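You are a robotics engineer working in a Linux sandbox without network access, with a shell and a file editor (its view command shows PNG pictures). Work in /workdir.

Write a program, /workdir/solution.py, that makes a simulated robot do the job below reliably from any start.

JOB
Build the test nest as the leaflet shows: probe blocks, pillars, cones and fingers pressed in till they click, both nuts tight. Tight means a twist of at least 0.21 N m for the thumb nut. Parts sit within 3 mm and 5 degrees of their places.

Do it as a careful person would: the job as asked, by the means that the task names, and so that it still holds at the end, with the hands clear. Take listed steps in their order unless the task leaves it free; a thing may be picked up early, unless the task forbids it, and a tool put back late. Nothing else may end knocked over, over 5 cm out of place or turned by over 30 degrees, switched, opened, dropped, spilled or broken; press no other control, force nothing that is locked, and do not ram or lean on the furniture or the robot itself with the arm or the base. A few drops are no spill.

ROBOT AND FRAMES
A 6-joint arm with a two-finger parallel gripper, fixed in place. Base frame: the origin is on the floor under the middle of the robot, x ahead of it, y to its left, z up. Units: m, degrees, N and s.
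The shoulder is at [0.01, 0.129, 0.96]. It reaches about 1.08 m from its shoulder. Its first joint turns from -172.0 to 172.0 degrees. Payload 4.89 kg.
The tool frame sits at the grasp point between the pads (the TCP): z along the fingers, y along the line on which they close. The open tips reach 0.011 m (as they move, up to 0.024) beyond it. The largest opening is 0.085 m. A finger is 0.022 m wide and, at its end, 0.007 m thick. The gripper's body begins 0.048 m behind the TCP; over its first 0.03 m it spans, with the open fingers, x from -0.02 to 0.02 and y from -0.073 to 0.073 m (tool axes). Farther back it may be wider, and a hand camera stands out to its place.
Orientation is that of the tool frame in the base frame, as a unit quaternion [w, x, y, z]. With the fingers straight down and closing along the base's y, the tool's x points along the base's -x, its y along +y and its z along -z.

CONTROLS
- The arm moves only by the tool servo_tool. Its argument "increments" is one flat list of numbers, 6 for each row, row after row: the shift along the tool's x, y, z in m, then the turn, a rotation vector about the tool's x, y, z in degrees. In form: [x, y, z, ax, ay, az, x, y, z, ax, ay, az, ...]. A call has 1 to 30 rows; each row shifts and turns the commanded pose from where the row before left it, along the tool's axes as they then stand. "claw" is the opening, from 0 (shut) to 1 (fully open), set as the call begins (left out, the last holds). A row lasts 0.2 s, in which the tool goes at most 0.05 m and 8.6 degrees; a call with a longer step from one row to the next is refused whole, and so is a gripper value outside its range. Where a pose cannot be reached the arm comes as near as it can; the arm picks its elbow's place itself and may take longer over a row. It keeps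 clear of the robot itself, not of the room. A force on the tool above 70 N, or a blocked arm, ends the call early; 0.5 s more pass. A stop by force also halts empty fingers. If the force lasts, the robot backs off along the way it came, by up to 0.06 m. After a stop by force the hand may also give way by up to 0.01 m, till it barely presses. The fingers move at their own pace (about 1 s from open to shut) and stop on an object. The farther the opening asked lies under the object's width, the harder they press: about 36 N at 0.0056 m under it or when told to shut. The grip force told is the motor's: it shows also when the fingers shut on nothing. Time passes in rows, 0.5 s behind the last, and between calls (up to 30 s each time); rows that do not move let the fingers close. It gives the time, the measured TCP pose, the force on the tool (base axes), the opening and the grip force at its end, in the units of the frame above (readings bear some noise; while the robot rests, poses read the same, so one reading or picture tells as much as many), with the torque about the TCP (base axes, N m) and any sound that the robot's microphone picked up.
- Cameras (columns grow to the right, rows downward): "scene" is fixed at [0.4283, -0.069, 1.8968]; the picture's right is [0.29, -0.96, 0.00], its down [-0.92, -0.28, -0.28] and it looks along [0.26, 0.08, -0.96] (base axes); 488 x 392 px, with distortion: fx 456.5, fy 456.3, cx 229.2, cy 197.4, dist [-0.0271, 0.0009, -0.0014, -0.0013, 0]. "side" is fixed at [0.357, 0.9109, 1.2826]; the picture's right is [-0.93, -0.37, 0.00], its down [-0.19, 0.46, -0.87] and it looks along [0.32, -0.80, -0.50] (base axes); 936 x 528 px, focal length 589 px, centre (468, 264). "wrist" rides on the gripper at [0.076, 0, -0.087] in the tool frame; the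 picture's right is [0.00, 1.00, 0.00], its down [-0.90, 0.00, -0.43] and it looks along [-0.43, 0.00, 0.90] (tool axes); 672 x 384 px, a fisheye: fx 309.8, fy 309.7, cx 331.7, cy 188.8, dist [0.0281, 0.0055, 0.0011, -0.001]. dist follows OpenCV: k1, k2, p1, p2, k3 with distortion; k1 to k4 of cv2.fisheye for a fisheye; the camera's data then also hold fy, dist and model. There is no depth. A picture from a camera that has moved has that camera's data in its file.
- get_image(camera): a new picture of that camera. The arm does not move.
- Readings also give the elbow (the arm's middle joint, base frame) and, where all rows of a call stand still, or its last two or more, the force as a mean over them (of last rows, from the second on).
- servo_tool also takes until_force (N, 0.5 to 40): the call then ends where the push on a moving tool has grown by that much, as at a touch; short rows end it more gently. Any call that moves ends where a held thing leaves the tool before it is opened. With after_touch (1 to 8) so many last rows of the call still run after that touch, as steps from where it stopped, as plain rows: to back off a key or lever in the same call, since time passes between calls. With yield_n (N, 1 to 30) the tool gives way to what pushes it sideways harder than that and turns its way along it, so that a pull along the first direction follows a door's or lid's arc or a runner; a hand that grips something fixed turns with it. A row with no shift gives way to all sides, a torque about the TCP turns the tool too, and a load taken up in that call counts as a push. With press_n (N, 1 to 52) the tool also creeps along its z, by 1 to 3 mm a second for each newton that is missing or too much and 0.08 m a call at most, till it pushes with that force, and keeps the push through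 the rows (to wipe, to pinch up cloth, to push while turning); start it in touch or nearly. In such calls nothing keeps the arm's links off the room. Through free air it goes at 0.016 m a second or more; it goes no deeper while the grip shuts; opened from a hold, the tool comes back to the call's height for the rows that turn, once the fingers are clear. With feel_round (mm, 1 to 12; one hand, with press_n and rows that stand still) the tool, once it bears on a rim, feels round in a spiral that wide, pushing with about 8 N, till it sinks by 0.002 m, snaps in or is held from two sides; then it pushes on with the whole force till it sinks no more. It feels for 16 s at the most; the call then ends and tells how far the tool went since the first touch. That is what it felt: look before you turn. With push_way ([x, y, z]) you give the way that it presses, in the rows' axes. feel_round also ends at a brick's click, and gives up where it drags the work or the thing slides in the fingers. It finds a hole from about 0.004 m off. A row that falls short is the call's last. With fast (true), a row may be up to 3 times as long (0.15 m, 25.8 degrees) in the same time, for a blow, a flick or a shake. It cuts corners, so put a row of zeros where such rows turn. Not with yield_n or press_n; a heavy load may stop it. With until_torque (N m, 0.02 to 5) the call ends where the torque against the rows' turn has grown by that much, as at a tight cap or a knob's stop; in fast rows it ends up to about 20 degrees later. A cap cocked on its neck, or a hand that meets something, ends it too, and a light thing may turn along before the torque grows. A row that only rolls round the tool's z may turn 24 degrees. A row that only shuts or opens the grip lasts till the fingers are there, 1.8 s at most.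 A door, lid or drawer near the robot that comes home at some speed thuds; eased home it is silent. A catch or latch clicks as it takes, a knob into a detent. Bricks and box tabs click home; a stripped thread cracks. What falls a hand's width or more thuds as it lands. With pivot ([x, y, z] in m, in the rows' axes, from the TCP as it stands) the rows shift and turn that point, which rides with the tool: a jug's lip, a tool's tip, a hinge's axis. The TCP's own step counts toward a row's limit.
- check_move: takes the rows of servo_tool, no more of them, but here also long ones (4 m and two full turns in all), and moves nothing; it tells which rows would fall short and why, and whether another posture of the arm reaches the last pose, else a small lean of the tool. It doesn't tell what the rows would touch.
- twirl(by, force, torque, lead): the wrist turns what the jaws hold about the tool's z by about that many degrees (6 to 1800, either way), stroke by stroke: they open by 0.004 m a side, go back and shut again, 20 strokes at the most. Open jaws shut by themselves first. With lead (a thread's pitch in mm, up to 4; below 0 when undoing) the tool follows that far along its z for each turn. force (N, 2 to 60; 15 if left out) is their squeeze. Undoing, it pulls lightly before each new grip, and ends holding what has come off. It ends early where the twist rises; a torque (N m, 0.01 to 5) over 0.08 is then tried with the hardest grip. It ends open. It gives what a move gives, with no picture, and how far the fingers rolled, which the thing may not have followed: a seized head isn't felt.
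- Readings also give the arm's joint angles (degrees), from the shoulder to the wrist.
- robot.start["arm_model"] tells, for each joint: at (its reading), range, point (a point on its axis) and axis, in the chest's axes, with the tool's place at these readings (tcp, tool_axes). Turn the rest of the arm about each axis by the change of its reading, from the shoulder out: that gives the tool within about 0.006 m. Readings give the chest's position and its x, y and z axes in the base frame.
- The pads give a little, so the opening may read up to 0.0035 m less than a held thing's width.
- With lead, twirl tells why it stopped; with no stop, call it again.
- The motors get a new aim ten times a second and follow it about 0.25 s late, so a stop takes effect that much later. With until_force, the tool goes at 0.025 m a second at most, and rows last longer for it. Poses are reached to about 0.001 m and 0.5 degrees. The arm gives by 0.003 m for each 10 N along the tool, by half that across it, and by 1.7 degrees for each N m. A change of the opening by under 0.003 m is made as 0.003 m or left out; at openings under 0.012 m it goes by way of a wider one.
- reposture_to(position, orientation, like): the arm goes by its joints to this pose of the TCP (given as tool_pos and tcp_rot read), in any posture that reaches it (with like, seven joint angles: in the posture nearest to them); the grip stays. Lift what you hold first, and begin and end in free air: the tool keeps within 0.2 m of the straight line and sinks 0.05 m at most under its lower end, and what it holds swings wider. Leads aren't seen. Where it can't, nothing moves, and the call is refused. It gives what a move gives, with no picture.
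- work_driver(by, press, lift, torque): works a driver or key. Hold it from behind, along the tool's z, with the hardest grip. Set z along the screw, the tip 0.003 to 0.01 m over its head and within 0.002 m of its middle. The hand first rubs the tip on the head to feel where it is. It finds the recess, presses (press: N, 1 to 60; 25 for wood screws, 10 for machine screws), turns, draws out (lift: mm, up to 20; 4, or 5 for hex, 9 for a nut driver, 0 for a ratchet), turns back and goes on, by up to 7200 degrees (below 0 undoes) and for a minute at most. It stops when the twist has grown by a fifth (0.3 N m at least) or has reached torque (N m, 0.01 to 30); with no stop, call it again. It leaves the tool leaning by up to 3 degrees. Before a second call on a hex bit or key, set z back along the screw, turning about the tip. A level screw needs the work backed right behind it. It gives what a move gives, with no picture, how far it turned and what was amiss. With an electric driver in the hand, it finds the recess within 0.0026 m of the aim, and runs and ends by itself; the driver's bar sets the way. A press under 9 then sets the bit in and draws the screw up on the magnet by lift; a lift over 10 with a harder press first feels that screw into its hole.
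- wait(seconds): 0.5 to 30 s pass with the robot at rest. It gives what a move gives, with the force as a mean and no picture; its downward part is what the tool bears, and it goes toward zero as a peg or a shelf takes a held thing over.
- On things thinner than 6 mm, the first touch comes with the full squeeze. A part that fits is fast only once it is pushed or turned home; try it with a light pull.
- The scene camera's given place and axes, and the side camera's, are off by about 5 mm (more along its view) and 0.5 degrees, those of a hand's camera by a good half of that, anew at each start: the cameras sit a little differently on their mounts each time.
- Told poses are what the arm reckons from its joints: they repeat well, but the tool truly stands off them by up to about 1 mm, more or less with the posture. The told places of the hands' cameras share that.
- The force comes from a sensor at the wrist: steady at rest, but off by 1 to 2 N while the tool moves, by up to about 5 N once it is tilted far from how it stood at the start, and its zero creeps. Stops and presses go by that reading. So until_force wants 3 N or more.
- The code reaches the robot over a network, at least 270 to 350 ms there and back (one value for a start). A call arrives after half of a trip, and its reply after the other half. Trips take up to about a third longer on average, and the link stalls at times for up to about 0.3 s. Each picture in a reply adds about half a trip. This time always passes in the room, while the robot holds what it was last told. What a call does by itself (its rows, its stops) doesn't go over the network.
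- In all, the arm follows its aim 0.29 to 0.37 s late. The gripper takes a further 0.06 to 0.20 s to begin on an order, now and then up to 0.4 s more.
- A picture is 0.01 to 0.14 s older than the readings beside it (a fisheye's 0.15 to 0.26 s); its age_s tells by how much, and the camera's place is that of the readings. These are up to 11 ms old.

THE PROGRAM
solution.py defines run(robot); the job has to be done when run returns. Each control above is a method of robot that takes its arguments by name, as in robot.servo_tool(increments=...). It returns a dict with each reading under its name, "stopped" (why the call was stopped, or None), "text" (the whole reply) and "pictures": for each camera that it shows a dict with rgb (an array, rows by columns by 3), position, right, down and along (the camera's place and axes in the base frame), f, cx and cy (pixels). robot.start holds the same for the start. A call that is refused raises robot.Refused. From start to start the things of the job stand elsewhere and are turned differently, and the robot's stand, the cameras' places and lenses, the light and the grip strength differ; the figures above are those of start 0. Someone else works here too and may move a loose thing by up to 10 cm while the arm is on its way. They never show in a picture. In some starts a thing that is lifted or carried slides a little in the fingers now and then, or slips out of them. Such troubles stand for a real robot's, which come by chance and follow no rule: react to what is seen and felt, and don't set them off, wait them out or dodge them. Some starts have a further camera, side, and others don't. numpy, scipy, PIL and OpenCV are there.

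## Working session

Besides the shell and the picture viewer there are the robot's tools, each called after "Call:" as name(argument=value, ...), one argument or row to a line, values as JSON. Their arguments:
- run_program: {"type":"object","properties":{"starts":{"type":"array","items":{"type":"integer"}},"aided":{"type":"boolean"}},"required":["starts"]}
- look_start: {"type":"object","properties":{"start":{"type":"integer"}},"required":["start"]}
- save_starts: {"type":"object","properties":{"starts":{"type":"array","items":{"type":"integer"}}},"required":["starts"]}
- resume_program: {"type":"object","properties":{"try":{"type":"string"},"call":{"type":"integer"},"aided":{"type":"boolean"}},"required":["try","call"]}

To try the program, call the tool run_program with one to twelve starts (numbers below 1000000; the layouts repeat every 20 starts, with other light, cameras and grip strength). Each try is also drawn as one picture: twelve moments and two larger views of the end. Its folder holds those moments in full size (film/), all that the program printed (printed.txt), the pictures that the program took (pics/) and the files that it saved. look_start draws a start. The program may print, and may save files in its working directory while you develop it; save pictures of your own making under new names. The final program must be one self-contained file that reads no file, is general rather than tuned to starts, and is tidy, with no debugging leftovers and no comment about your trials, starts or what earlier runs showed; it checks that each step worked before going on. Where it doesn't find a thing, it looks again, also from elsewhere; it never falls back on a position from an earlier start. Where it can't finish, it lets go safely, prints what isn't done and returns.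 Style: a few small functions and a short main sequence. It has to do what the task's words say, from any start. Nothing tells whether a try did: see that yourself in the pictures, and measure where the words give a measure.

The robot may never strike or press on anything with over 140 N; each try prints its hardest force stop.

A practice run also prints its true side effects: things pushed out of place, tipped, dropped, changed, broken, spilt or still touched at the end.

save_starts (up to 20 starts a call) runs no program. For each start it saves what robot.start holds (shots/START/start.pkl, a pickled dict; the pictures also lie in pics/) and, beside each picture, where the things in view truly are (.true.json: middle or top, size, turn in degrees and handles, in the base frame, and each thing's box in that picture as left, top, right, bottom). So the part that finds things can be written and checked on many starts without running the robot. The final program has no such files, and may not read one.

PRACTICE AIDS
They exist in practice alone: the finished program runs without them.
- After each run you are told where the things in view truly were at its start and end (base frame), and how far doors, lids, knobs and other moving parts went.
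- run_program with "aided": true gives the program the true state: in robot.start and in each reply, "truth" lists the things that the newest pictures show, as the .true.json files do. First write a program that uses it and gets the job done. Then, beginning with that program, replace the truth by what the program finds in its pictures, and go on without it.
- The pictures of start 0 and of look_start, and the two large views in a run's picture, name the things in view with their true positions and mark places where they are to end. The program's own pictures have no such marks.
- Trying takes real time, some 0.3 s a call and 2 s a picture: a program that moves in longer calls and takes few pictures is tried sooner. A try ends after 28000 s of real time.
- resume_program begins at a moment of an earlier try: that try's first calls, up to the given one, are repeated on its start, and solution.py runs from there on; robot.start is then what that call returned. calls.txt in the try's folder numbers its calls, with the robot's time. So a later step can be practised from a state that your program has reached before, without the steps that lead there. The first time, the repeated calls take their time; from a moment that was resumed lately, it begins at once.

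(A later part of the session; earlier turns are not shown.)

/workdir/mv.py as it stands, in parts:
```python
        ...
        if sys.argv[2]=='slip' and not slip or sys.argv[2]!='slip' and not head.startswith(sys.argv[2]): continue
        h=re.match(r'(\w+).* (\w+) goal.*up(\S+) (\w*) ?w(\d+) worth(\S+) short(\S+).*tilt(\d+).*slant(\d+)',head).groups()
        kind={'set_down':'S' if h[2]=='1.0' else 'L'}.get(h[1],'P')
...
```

View /workdir/v/a.jpg

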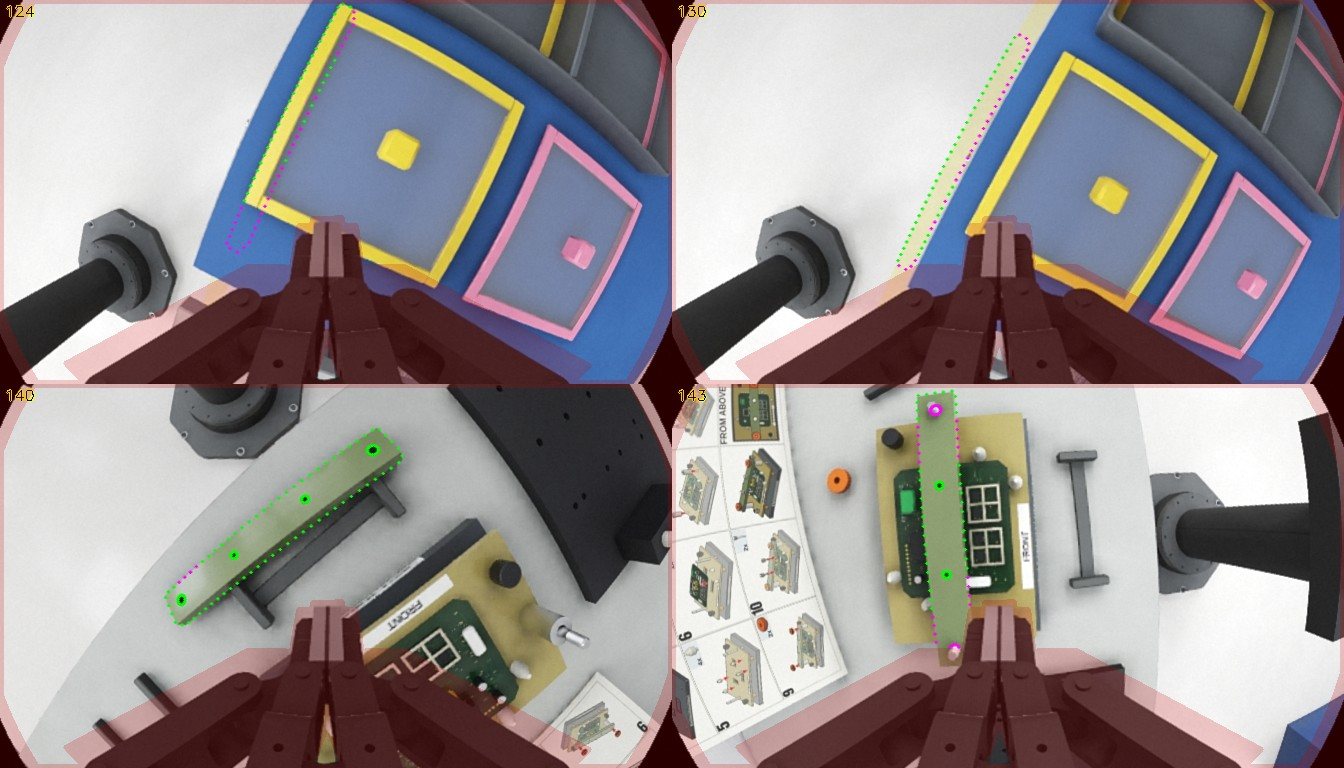

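```bash
cd /workdir; python lo.py 02 thumb 2>&1 | cut -c1-170 | awk '{$2="";$3="";$4="";print}' | sed 's/\[[^]]*\]//g' | cut -c1-100 | head -70
```

```text
60    0.3]  sc0.39>0.73 : f(0,-0,13) P(-0,-1,8) f(-0,-2,5) f(-1,-1,4) f(-0,-2,2) f(-1,-1,2) f(-0,-1,
60     sc0.24>0.53 : f(-0,-0,7) f(0,-1,4) f(0,-0,4) f(0,-1,3) f(-1,0,1) f(0,-1,0) OPEN
62     sc0.19>0.64 : f(0,-0,7) f(0,1,6) f(-0,1,4) f(-0,1,2) f(-0,1,1) f(-1,1,1) OPEN
62     sc0.20>0.76 : f(-1,0,7) f(-1,-0,5) f(-1,0,3) f(-1,0,2) f(-1,1,0) f(-1,0,0) OPEN
63     sc0.26>0.58 : f(-1,1,8) f(-0,1,4) f(0,1,4) f(0,1,2) f(0,1,1) f(0,2,1) OPEN
63     sc0.31>0.56 : f(-0,0,13) P(-3,0,7) f(-2,0,3) f(-2,0,4) f(-3,-0,1) f(-2,0,0) f(-2,0,-0) f(-3,0
64     sc0.66>0.80 : f(-0,1,9) f(0,1,6) f(-0,1,5) f(-1,0,3) f(-1,0,2) f(-1,0,1) OPEN
64    -0.5]  sc0.36>0.81 : f(0,-0,8) f(0,0,5) f(0,0,4) f(-0,1,2) f(-0,1,2) f(-1,0,1) OPEN
65    ]  sc0.36>0.76 : f(-0,0,8) f(1,1,4) f(1,1,4) f(1,0,0) f(1,0,0) f(1,1,0) OPEN
65     sc0.29>0.76 : f(-0,-0,8) f(0,-0,5) f(-0,-0,3) f(0,-1,2) f(0,-1,0) f(0,-1,0) f(0,-1,0) f(0,-1,
68    0.2]  sc0.10>0.68 : f(-0,-1,8) f(0,-1,5) f(-1,-1,4) f(-0,-1,1) f(-0,-1,1) f(-0,-1,1) OPEN
68     sc0.23>0.68 : f(0,-0,12) P(0,-1,6) f(-1,-2,3) f(-1,-2,2) f(-1,-1,-0) f(-1,-1,-0) f(-0,-1,-2) 
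70    0.4]  sc0.32>0.51 : f(0,0,13) P(-0,1,7) f(-1,2,5) f(-1,2,4) f(-1,2,3) f(-1,2,1) f(-2,2,0) OPEN
70     sc0.24>0.39 : f(0,0,13) P(-1,1,7) f(-1,1,3) f(-1,1,3) f(-2,1,-0) f(-2,1,-0) f(-1,1,-1) OPEN
71     sc0.36>0.57 : f(0,1,8) f(-1,2,6) f(-2,2,5) f(-1,2,2) f(-0,2,1) f(-1,2,-0) OPEN
71    -0.3]  sc0.22>0.47 : f(0,-0,14) P(-2,1,8) f(-1,1,5) f(-1,1,4) f(-1,1,1) f(-1,1,1) f(-1,1,-0) O
76    -0.7]  sc0.58>0.67 : f(1,0,8) f(-1,-1,6) f(-1,-1,4) f(-0,-1,3) f(-0,-1,1) f(-0,-1,0) OPEN
76     sc0.17>0.54 : f(0,-0,14) P(-1,-1,8) f(-0,-2,5) f(0,-1,4) f(-0,-2,2) f(-0,-1,1) f(-0,-1,0) f(-
77     sc0.45>0.75 : f(0,1,8) f(2,1,6) f(0,1,5) f(1,2,2) f(2,2,2) f(2,2,0) OPEN
77    -0.2]  sc0.41>0.49 : f(1,-0,13) P(2,1,7) f(2,0,3) f(2,1,3) f(2,1,1) f(2,1,-0) f(2,0,-1) OPEN
78    -0.4]  sc0.31>0.61 : f(-0,0,8) f(-0,1,4) f(-0,1,3) f(-0,0,2) f(-1,1,0) f(0,1,-1) OPEN
78     sc0.57>0.71 : f(0,-0,14) P(0,0,9) f(0,0,7) f(0,0,4) f(-0,0,2) f(-0,0,2) f(0,0,1) f(0,0,1) f(0
79     sc0.23>0.50 : f(0,-0,8) f(1,0,4) f(2,-0,4) f(1,0,2) f(1,1,1) f(1,1,0) OPEN
79     sc0.37>0.59 : f(-0,1,14) P(1,-0,8) f(1,-0,4) f(2,-0,3) f(1,-1,1) f(1,-1,1) f(1,-0,-0) OPEN
80    -0.7]  sc0.18>0.67 : f(0,0,8) f(-1,1,5) f(-1,1,4) f(-1,1,2) f(-1,1,0) f(0,1,-0) OPEN
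80    -1.2]  sc0.21>0.66 : f(1,-1,14) P(-1,2,7) f(-2,2,5) f(-2,2,4) f(-2,2,2) f(-2,2,1) f(-2,1,0) OP
81     sc0.37>0.79 : f(-0,-0,7) f(1,-2,7) f(1,-2,4) f(0,-2,0) f(0,-2,0) f(0,-2,-2) OPEN
81    0.1]  sc0.32>0.57 : f(-0,-0,7) f(1,-1,4) f(1,-1,4) f(0,-0,2) f(1,-1,0) f(0,-0,-1) OPEN
86     sc0.28>0.76 : f(0,1,8) f(-2,0,4) f(-2,0,4) f(-1,0,2) f(-0,0,1) f(-1,1,0) OPEN
86     sc0.27>0.78 : f(-1,-0,8) f(-1,0,6) f(-1,-0,3) f(-1,-0,1) f(-1,-0,1) f(-1,-0,-1) OPEN
87     sc0.19>0.45 : f(0,-0,8) f(-0,-1,5) f(-0,-0,4) f(-0,-1,1) f(-0,-1,1) f(-1,-1,1) OPEN
87     sc0.29>0.62 : f(0,-1,10) P(-0,-1,7) f(-1,-2,4) f(-1,-2,3) f(-1,-1,2) f(-1,-2,-1) f(-1,-2,-1) 
89    ]  sc0.72>0.82 : f(0,-0,8) f(-1,-0,5) f(-2,-0,4) f(-1,-0,2) f(-1,-0,1) f(-2,0,-1) OPEN
89    -0.4]  sc0.27>0.67 : f(-0,-1,7) f(-0,-1,4) f(-0,-1,3) f(-1,-1,1) f(-1,-1,0) f(-1,-1,-0) f(-1,-
91    -0.2]  sc0.43>0.44 : f(0,-0,8) f(0,0,6) f(-1,-0,4) f(0,-1,1) f(-0,-1,1) f(0,-0,0) OPEN
91    ]  sc0.43>0.45 : f(0,-0,13) P(1,-0,7) f(-1,-1,4) f(-1,-1,4) f(-1,-1,0) f(-1,-1,1) f(-1,-2,-0) 
92     sc0.20>0.25 : f(-0,-0,12) P(-2,1,-1) f(-30,-371,-107) OPEN
92     sc0.25>0.25 : f(0,-0,13) P(-0,-0,13) f(-25,-380,-107) OPEN
92     sc0.24>0.25 : f(-0,-0,13) P(2,4,12) f(9,-11,22) f(10,-11,21) f(10,-11,21) f(10,-11,20) f(10,-
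92    -0.6]  sc0.31>0.58 : f(-0,-0,16) P(-0,-1,16) f(8,-26,3) OPEN
92     sc0.32>0.37 : f(0,-0,14) P(-3,10,-2) f(8,-26,6) OPEN
92     sc0.34>0.57 : f(1,0,14) P(-1,5,5) f(3,5,5) f(3,5,4) f(4,-4,5) f(5,-5,3) f(4,-5,3) f(4,-5,3) f
93     sc0.36>0.74 : f(0,0,7) f(2,-1,3) f(2,-1,3) f(2,-1,1) f(2,-1,1) f(2,-1,0) OPEN
93    0.4]  sc0.43>0.74 : f(-0,-1,8) f(1,-1,6) f(1,-1,4) f(0,-1,1) f(0,-1,1) f(1,-2,0) f(1,-2,0) f(2
94    0.9]  sc0.22>0.62 : f(0,0,14) P(-2,1,8) f(-1,0,5) f(-1,0,3) f(-1,0,2) f(-1,0,1) f(-1,0,-0) OPE
94     sc0.26>0.71 : f(0,1,12) P(-0,1,7) f(0,1,4) f(0,1,4) f(0,1,1) f(0,1,0) f(0,1,-2) OPEN
95     sc0.55>0.75 : f(0,0,7) f(-0,0,7) f(0,-1,4) f(1,0,2) f(1,0,0) f(1,0,-2) OPEN
95     sc0.35>0.70 : f(0,-0,8) f(2,-0,6) f(2,-0,5) f(2,-0,2) f(2,-0,1) f(2,-1,-1) f(2,-0,0) f(2,-0,-
```

```bash
cd /workdir; grep -E '^STEP|  move |^Trying|  survey' runs/021_start80/out.txt | sed 's/goal.*up/up/; s/short.*pick//; s/the arm was stopped on its way: stopped in//' | cut -c1-110 | head -70; cat t42.py | head -20
```

```text
  survey p26 mount [ 1.6  2.   7.9 -0.2 -0.   0. ] 
STEP 0 red block c54 t96 real284 cpu38
  move red block set_down up0.0  w41 worth0.87  tilt20 cam0.3 slant20 at [545.3 274.  764.1]
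  move red block set_down up1.0  w32 worth0.86  tilt50 cam0.8 slant40 at [692.1 295.  778.7]
  move red block press_in up1.0  w32 worth1.00  tilt0 cam0.0 slant0 at [736.7 434.1 780.8]
Trying again:  row 26: the held thing left the tool; the commanded pose is now the measured one.
  move red block set_down up0.0  w32 worth0.48  tilt40 cam0.6 slant50 at [751.2  26.6 807.9]
  move red block set_down up1.0  w32 worth0.86  tilt50 cam0.8 slant40 at [702.1 343.  778.5]
  move red block press_in up1.0  w32 worth1.00  tilt0 cam0.0 slant0 at [736.4 434.1 780.8]
Trying again: the red block has slipped out.
  move red block set_down up0.0  w32 worth1.00  tilt5 cam0.1 slant4 at [751.5  41.  786.1]
  move red block set_down up1.0  w32 worth0.86  tilt50 cam0.8 slant40 at [693.4 372.  779. ]
  move red block press_in up1.0  w32 worth1.00  tilt0 cam0.0 slant0 at [736.5 434.8 780.9]
STEP 1 yellow block c224 t509 real823 cpu67
  move yellow block set_down up0.0  w32 worth1.00  tilt0 cam-0.0 slant0 at [878.7 245.7 764.8]
  move yellow block press_in up1.0  w32 worth0.86  tilt50 cam0.8 slant40 at [693.3 371.6 780.3]
STEP 2 blue block c262 t608 real968 cpu72
  move blue block press_in up1.0  w46 worth0.85  tilt50 cam0.8 slant40 at [520.4 417.4 762. ]
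STEP 3 pillar c279 t648 real1025 cpu74
  move pillar set_down up-0.0  w34 worth0.65  tilt0 cam0.0 slant0 at [556.7 335.3 763.1]
  move pillar press_in up1.0  w14 worth0.84  tilt30 cam-0.5 slant60 at [694.7 367.2 781.4]
Trying again:  row 8: the held thing left the tool; the commanded pose is now the measured one.
  move pillar press_in up1.0  w14 worth0.84  tilt30 cam-0.5 slant60 at [662.2 261.2 781.4]
STEP 4 pillar c333 t769 real1188 cpu82
  move pillar set_down up0.0 rough w25 worth0.16  tilt0 cam-0.0 slant0 at [736.7 486.9 773.4]
  move pillar press_in up1.0  w14 worth0.84  tilt30 cam-0.5 slant60 at [692.9 366.  781.5]
STEP 5 pillar c372 t864 real1336 cpu100
  move pillar set_down up-0.0 rough w35 worth0.27  tilt10 cam0.2 slant10 at [692.4 488.6 764.4]
  move pillar set_down up1.0  w14 worth0.82  tilt20 cam-0.3 slant70 at [712.9 321.8 781.9]
  move pillar press_in up1.0  w14 worth1.00  tilt0 cam0.0 slant0 at [666.4 435.  783.1]
STEP 6 pillar c422 t993 real1536 cpu117
  move pillar press_in up1.0  w14 worth0.72  tilt40 cam-0.6 slant50 at [543.3 226.7 765.7]
STEP 7 carrier plate c439 t1049 real1654 cpu119
  move carrier plate lower_on up1.0  w37 worth1.00  tilt5 cam0.1 slant0 at [ 568.4 -317.5  774.1]
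STEP 8 cone c464 t1110 real1747 cpu122
  move cone set_down up0.0  w12 worth0.83  tilt0 cam-0.0 slant0 at [644.9 511.9 764.1]
  move cone set_down up1.0  w12 worth0.06  tilt20 cam-0.3 slant70 at [695.3 353.7 782.3]
  move cone press_in up1.0  w12 worth0.54  tilt0 cam0.0 slant0 at [664.3 383.2 781.2]
STEP 9 cone c512 t1221 real1942 cpu131
  move cone set_down up-0.0  w12 worth0.83  tilt0 cam-0.0 slant0 at [591.4 506.6 764.1]
  move cone set_down up1.0  w12 worth0.06  tilt20 cam-0.3 slant70 at [693.3 357.1 781.7]
  move cone press_in up1.0  w12 worth0.54  tilt0 cam0.0 slant0 at [664.  435.1 781.3]
STEP 10 cone c560 t1334 real2118 cpu144
  move cone set_down up0.0  w12 worth0.83  tilt10 cam0.2 slant10 at [904.3 421.4 765.8]
  move cone set_down up1.0  w12 worth0.07  tilt20 cam-0.3 slant70 at [695.9 312.1 781.9]
  move cone press_in up1.0  w12 worth0.54  tilt0 cam-0.0 slant0 at [666.1 383.8 781.3]
STEP 11 cone c611 t1458 real2317 cpu152
  move cone set_down up0.0  w12 worth0.83  tilt0 cam0.0 slant5 at [554.8 145.1 764.4]
  move cone set_down up1.0  w12 worth0.07  tilt20 cam-0.3 slant70 at [698.7 302.  782.4]
  move cone press_in up1.0  w12 worth0.54  tilt0 cam0.0 slant0 at [666.7 382.5 781.3]
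STEP 12 board c659 t1568 real2490 cpu162
  move board lower_on up1.0  w26 worth1.00  tilt0 cam-0.0 slant0 at [ 842.3 -147.3  784. ]
STEP 13 sleeve c681 t1616 real2562 cpu164
  move sleeve lower_on up1.0  w20 worth1.00  tilt0 cam0.0 slant0 at [ 928.5 -258.1  782.9]
STEP 14 sleeve c697 t1654 real2623 cpu166
  move sleeve lower_on up1.0  w20 worth0.99  tilt10 cam-0.2 slant10 at [ 886.4 -440.2  782.2]
Trying again:  row 5: the held thing left the tool; the commanded pose is now the measured one.
  move sleeve set_down up0.0  w20 worth0.99  tilt10 cam0.2 slant10 at [ 909.7 -407.8  765.2]
  move sleeve set_down up1.0  w20 worth0.81  tilt20 cam-0.3 slant70 at [710.8 307.6 781.4]
  move sleeve lower_on up1.0  w20 worth1.00  tilt0 cam0.0 slant0 at [636.4 308.9 798.6]
STEP 15 press bar c774 t1829 real2904 cpu179
  move press bar lower_on up1.0  w30 worth1.00  tilt2 cam-0.0 slant0 at [636.9  61.7 781.3]
STEP 16 thumb nut c795 t1869 real2964 cpu181
  move thumb nut screw_on up1.0  w30 worth0.61  tilt0 cam0.0 slant0 at [721.4 -98.1 766. ]
STEP 17 thumb nut c816 t2092 real3582 cpu183
  move thumb nut set_down up1.0  w30 worth0.75  tilt10 cam-0.2 slant10 at [ 981.5 -255.6  766.1]
  move thumb nut screw_on up1.0  w30 worth0.71  tilt0 cam-0.0 slant0 at [698.9 407.2 781.6]
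STEP 18 finger c856 t2352 real4298 cpu188
  move finger press_in up1.0  w15 worth0.79  tilt0 cam-0.0 slant0 at [810.8 330.8 833.1]
STEP 19 finger c872 t2393 real4400 cpu190
exec(open('/workdir/dev.py').read())
class C(Cell):
    def __init__(s,run,step):
        st=pickle.load(open(glob.glob(f'/workdir/runs/{run}*/state{step}.pkl')[0],'rb'))[0]
        s.things,s.hints,s.clutter,s.misses,s.unclicked,s.held=des(st['things']),des(st['hints']),st['clutter'],[],0,None
if __name__=='__main__':
    c=C('017_start41',10); t=result('017_start41',128)[0]
    c.things=[x for x in c.things if not is_same_place(t,x)]+[t]

    m=plan_next(c,t,CARRIER,shift(*CONE_HOLES[2],8)); T=t.pose@m.grasp.hold
    print(T,joints_for(T))
    g=c.ground()
    for h in (0,20,60,100,150):
        U=raised(T,h); print(h,joints_for(U),in_reach(U),in_reach(raised(U,-15)),is_roomy(g,U,0,NO_LOAD))
    print([e[:3,3] for e in exits(g,raised(T,60),0,NO_LOAD)])
```

```bash
cd /workdir && wc -l src/* && cat src/a_geometry.py src/b_hand.py src/b_parts.py
```

```text
   87 src/a_geometry.py
   41 src/b_hand.py
  123 src/b_parts.py
  214 src/c_vision.py
  261 src/d_find.py
  114 src/e_reach.py
  126 src/f_grasp.py
   72 src/g_arm.py
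  189 src/h_cell.py
  310 src/i_handle.py
   89 src/z_main.py
 1626 total
"""Build the test nest: find each part with the hand camera, fit it, and check that it sits.

Lengths are in mm, angles in degrees, poses are 4 x 4 matrices in the robot's base frame.
"""
from collections import Counter
from contextlib import suppress
from dataclasses import dataclass, field, replace
from functools import cache
from itertools import islice, product

import cv2
import numpy as np
from numpy.linalg import inv, norm
from scipy import ndimage
from scipy.spatial import ConvexHull
from scipy.spatial.transform import Rotation

X, Y, Z = np.eye(3)
TABLE = 740.0


# ------------------------------------------------------------------ geometry

def pose(rotation=np.eye(3), place=(0, 0, 0)):
    T = np.eye(4)
    T[:3, :3], T[:3, 3] = rotation, place
    return T


def shift(x=0, y=0, z=0):
    return pose(place=(x, y, z))


def turn(axis, angle):
    return twist(np.r_[0, 0, 0, axis * angle])


def twist(v):
    """The pose of a shift v[:3] and a rotation vector v[3:]."""
    return pose(cv2.Rodrigues(np.radians(np.asarray(v[3:], float)))[0], v[:3])


def between(A, B):
    """The shift and rotation vector that lead from A to B, along A's axes."""
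    D = inv(A) @ B
    return np.r_[D[:3, 3], Rotation.from_matrix(D[:3, :3]).as_rotvec(degrees=True)]


def placed(T, points):
    return np.asarray(points, float) @ T[:3, :3].T + T[:3, 3]


def unit(v):
    return v / (norm(v, axis=-1, keepdims=True) + 1e-12)


def angle(a, b):
    return np.degrees(np.arccos(np.clip(unit(a) @ unit(b), -1, 1)))


def aligned(T, own_axis, direction, about=(0, 0, 0)):
    """T turned the shortest way, about a point of its own, so that own_axis points in a direction."""
    now = T[:3, :3] @ own_axis
    R = turn(unit(np.cross(now, direction)), angle(now, direction))[:3, :3] @ T[:3, :3]
    return pose(R, placed(T, about) - R @ about)


def disc(r, z, x=0, y=0):
    a = np.linspace(0, 2 * np.pi, 20, endpoint=False)
    return np.c_[x + r * np.cos(a), y + r * np.sin(a), np.full(20, z)]


def rod(r, z0, z1, x=0, y=0):
    return np.r_[disc(r, z0, x, y), disc(r, z1, x, y)]


def tile(length, width, z, x=0, y=0):
    return np.array([(1, 1, 0), (-1, 1, 0), (-1, -1, 0), (1, -1, 0)]) * (length / 2, width / 2, 0) + (x, y, z)


def box(length, width, z0, z1, x=0, y=0):
    return np.r_[tile(length, width, z0, x, y), tile(length, width, z1, x, y)]


def bevelled(corners, bevel):
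    inward = np.sign(corners.mean(axis=0) - corners) * bevel
    return np.concatenate([corners + inward * (1 - axis) for axis in (X, Y, Z)])


# ------------------------------------------------------------------ the hand's shape

CAMERA = pose(np.array([[0, 1, 0], [-0.903, 0, -0.4297], [-0.4297, 0, 0.903]]).T, (76, 0, -87))


def tip(opening):
    """How far the finger tips reach beyond the TCP."""
    return np.sqrt(57.15 ** 2 - (opening / 2 - 6) ** 2) - 33.35


def finger_solids(opening):
    """Convex pieces of both fingers, in the tool frame."""
    inner, end = opening / 2, tip(opening)
    outer = 64 + 12 * opening / 85
    finger = [box(22, 6.5, end - 6, end, 0, inner + 3.25),
              box(22, 12, end - 38, end - 6, 0, inner + 6),
              np.r_[tile(36, 24, end - 41, 0, inner + 12), tile(36, outer - 12, -62, 0, outer / 2 + 6)]]
    return finger + [solid * (1, -1, 1) for solid in finger]


def surface(solids, step):
    """Points all over some convex pieces, about that far apart."""
    points = []
    for solid in solids:
        for a, b, c in solid[ConvexHull(solid).simplices]:
            n = int(max(norm(a - b), norm(b - c), norm(c - a)) / step) + 1
            i, j = np.nonzero(np.tri(n + 1))
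            points.append(a + np.outer(i / n, b - a) + np.outer(j / n, c - b))
    points = np.concatenate(points)
    return np.concatenate([points[np.unique((points / step).round(), axis=0, return_index=True)[1]], *solids])


@cache
def hand_points(opening):
    """Points on the finger pads, on the links that carry them, and on the rest of the hand."""
    fingers = finger_solids(opening)
    links = fingers[2::3] + [box(40, 128 + 24 * opening / 85, -80, -62), box(40, 60, -62, -48)]
    body = [rod(40, -200, -88), box(24, 44, -120, -83, -44), box(34, 30, -116, -80, 84), box(60, 24, -130, -105, 60)]
    return surface(fingers[:2] + fingers[3:5], 2), surface(links, 5), surface(body, 15)


# ------------------------------------------------------------------ the parts

@dataclass(eq=False)
class Stance:
    """A way to rest on a top at z = 0, and the marks that then show: (shade, convex shape), the plainest first."""
    rest: np.ndarray
    marks: list


@dataclass(eq=False)
class Kind:
    """A kind of thing. Its origin lies on the face that it sits on in the nest, z points up."""
    name: str
    solids: list                               # convex pieces, the body first
    stances: list
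    count: int = 1
    large: bool = False
    spots: list = field(default_factory=list)  # (shade, points) that tell which way round it lies
    hold: tuple = ()                           # a plate's: place of the finger tips, turn of the hand, width, drop
    pegs: tuple = ()                           # where along x it has pegs

    @property
    def top(self):
        return np.concatenate(self.solids)[:, 2].max()

    @property
    def peg_length(self):
        return -np.concatenate(self.solids)[:, 2].min()

    @property
    def middle(self):
        return (self.solids[0].min(axis=0) + self.solids[0].max(axis=0)) / 2


@dataclass(eq=False)
class Thing:
    kind: Kind
    marks: list
    pose: np.ndarray
    score: float = 1
    seated: bool = False

    @property
    def middle(self):
        return placed(self.pose, self.kind.middle)


def holes(radius, z, places):
    return [('hole', disc(radius, z, x, y)) for x, y in places]


def on_side(radius):
    return shift(z=radius) @ turn(X, 90)


def large_kind(name, solids, height, marks, hold=()):
    return Kind(name, solids, [Stance(shift(z=height), marks)], large=True, hold=hold)


def block_kind(name, shade, length, width, pitch):
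    body, probes = box(length, width, 0, 21), box(length - 6, width - 6, 21, 31)
    pegs = (-pitch / 2, pitch / 2)
    row = np.linspace(5 - length / 2, length / 2 - 5, 12)
    rests = on_side(width / 2), shift(), shift(z=length / 2) @ turn(Y, 90)
    return Kind(name + ' block', [body, probes] + [rod(2.3, -10, 0, x) for x in pegs],
                [Stance(rest, [(shade, bevelled(body, 0.9))]) for rest in rests], pegs=pegs,
                spots=[('olive', [(x, y, 26.5) for x in row]) for y in (4.5 - width / 2, width / 2 - 4.5)])


def pin_kind(name, shade, solids, radius, count):
    marks = [(shade, solid) for solid in solids]
    return Kind(name, solids, [Stance(on_side(radius), marks), Stance(shift(), marks)], count, pegs=(0,))


RODS = [(-97.6, 0), (97.6, 0)]
PILLAR_HOLES = [(-78, 58), (78, 58), (-78, -58), (78, -58)]
BLOCK_HOLES = [(-40, 28), (-40, 8), (26, 22), (42, 22), (-16, -28), (16, -28)]
CONE_HOLES = [(-40, 61.5), (-69, 30), (40, -61.5), (69, -30)]
FINGER_HOLES = [(-35, 0), (35, 0)]
PILLAR_RACK, CONE_RACK = ([(x, y) for x in (-75, -25, 25, 75)] for y in (-40, -100))
BLOCK_RACK = [(-75, 20), (-75, 40), (-21, 30), (11, 30), (62, 30), (78, 30)]
FINGER_RACK = [(-28, 105.5), (28, 105.5)]
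KNOBS = [rod(9, 8, 30, 92, 50), rod(9, 8, 30, -92, -50)]
WINDOWS = [tile(43.5, 15, 8, 0, -28), tile(17.5, 29.5, 8, -40, 18), tile(29, 21, 8, 34, 22)]
HOLDER_SHAPE = [box(220, 260, -15, 0), box(100, 30, 0, 52, 0, 105.5)]
LEAN = turn(X, 60)

BASE = large_kind('base', [box(230, 160, -21, 0)] + [rod(4, 0, 98, *p) for p in RODS], 21,
                  [('dark', box(230, 160, -21, 0))] + holes(2.85, 0, PILLAR_HOLES) + holes(2.35, 0, BLOCK_HOLES))
HOLDER = large_kind('holder', HOLDER_SHAPE, 15, [('dark', solid) for solid in HOLDER_SHAPE]
                    + holes(3.8, 0, PILLAR_RACK) + holes(3.3, 0, CONE_RACK + BLOCK_RACK) + holes(3.8, 52, FINGER_RACK))
LEAFLET = large_kind('leaflet', [placed(LEAN, box(426, 302, -4, 2, 0, 150)), box(426, 400, 0, 6, 0, 200)], 2,
                     [('dark', placed(LEAN, tile(91, 63, 0, 151.5, 46))),
                      ('white', placed(LEAN, tile(420, 297, 0, 0, 148.5)))])
CARRIER = large_kind('carrier plate', [box(220, 146, 0, 8)] + KNOBS, 16,
                     [('gold', tile(220, 146, 8))] + holes(4.2, 8, RODS) + holes(2.35, 8, CONE_HOLES)
                     + [('hole', knob) for knob in KNOBS] + [('pale', window) for window in WINDOWS],
                     ((0, -54.25, 1.5), 0, 37, 4.5))
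BOARD = large_kind('board', [box(125, 110, 0, 1.6), box(26, 18, 0, 17, -11.3, 30), box(27, 20, 0, 15, -2.4, 11),
                             box(22, 15, 0, 13, 31, 41), box(112, 98, 0, 9)], 16,
                   [('green', np.r_[tile(125, 90, 1.6), tile(105, 110, 1.6)]), ('lime', box(22, 15, 2, 11, 31, 41)),
                    ('gold', box(9, 18, 2, 13, -11.3, 10.5)), ('gold', box(9, 18, 2, 13, 6.5, 12)),
                    ('white', box(10, 25, 2, 8, -50.5, -19))], ((-2.4, 8, 4.6), 90, 26.5, 0))
BAR_TOP = [('olive', tile(226, 30, 12))] + holes(4.2, 12, RODS) + holes(2.9, 12, FINGER_HOLES)
BAR_EDGE = [('olive', box(226, 30, 0, 12))] + BAR_TOP[1:] + [(s, c * (1, -1, 0)) for s, c in BAR_TOP[1:]]
BAR = Kind('press bar', [box(226, 30, 0, 12)],
           [Stance(shift(z=16), BAR_TOP), Stance(shift(), BAR_TOP), Stance(on_side(15), BAR_EDGE)], large=True)
RED = block_kind('red', 'red', 32, 20, 20)
BLUE = block_kind('blue', 'blue', 46, 18, 32)
YELLOW = block_kind('yellow', 'gold', 32, 24, 16)
PILLAR = pin_kind('pillar', 'gold', [rod(7, 0, 25), np.r_[rod(2.75, -7, 0), disc(1.2, -9.4)]], 7, 4)
CONE = pin_kind('cone', 'white', [np.r_[rod(6, 0, 10), disc(2, 20)], np.r_[rod(2.4, -4.5, 0), disc(1, -6.6)]], 6, 4)
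SLEEVE = Kind('sleeve', [rod(10, 0, 40)], [Stance(shift(), [('hole', disc(4.3, 40)), ('white', disc(10, 40))]),
                                           Stance(on_side(10), [('white', rod(10, 0, 40))])], 2)
NUT = Kind('thumb nut', [rod(15, 0, 12)], [Stance(shift(), [('orange', rod(15, 0, 12)), ('hole', disc(4.2, 12))])], 2)
FINGER_SHAPE = [rod(7.5, 0, 13), np.r_[rod(2.8, -42, 0), disc(1, -49.5)]]
FINGER = Kind('finger', FINGER_SHAPE, [Stance(shift(), [('white', FINGER_SHAPE[0])]),
                                       Stance(shift(z=7.4) @ turn(X, 82.5), [('white', solid) for solid in FINGER_SHAPE])], 2, pegs=(0,))
FIXTURES = (HOLDER, BASE, LEAFLET)
LARGE_KINDS = FIXTURES + (CARRIER, BOARD, BAR)
SMALL_KINDS = (RED, BLUE, NUT, YELLOW, PILLAR, FINGER, SLEEVE, CONE)
```

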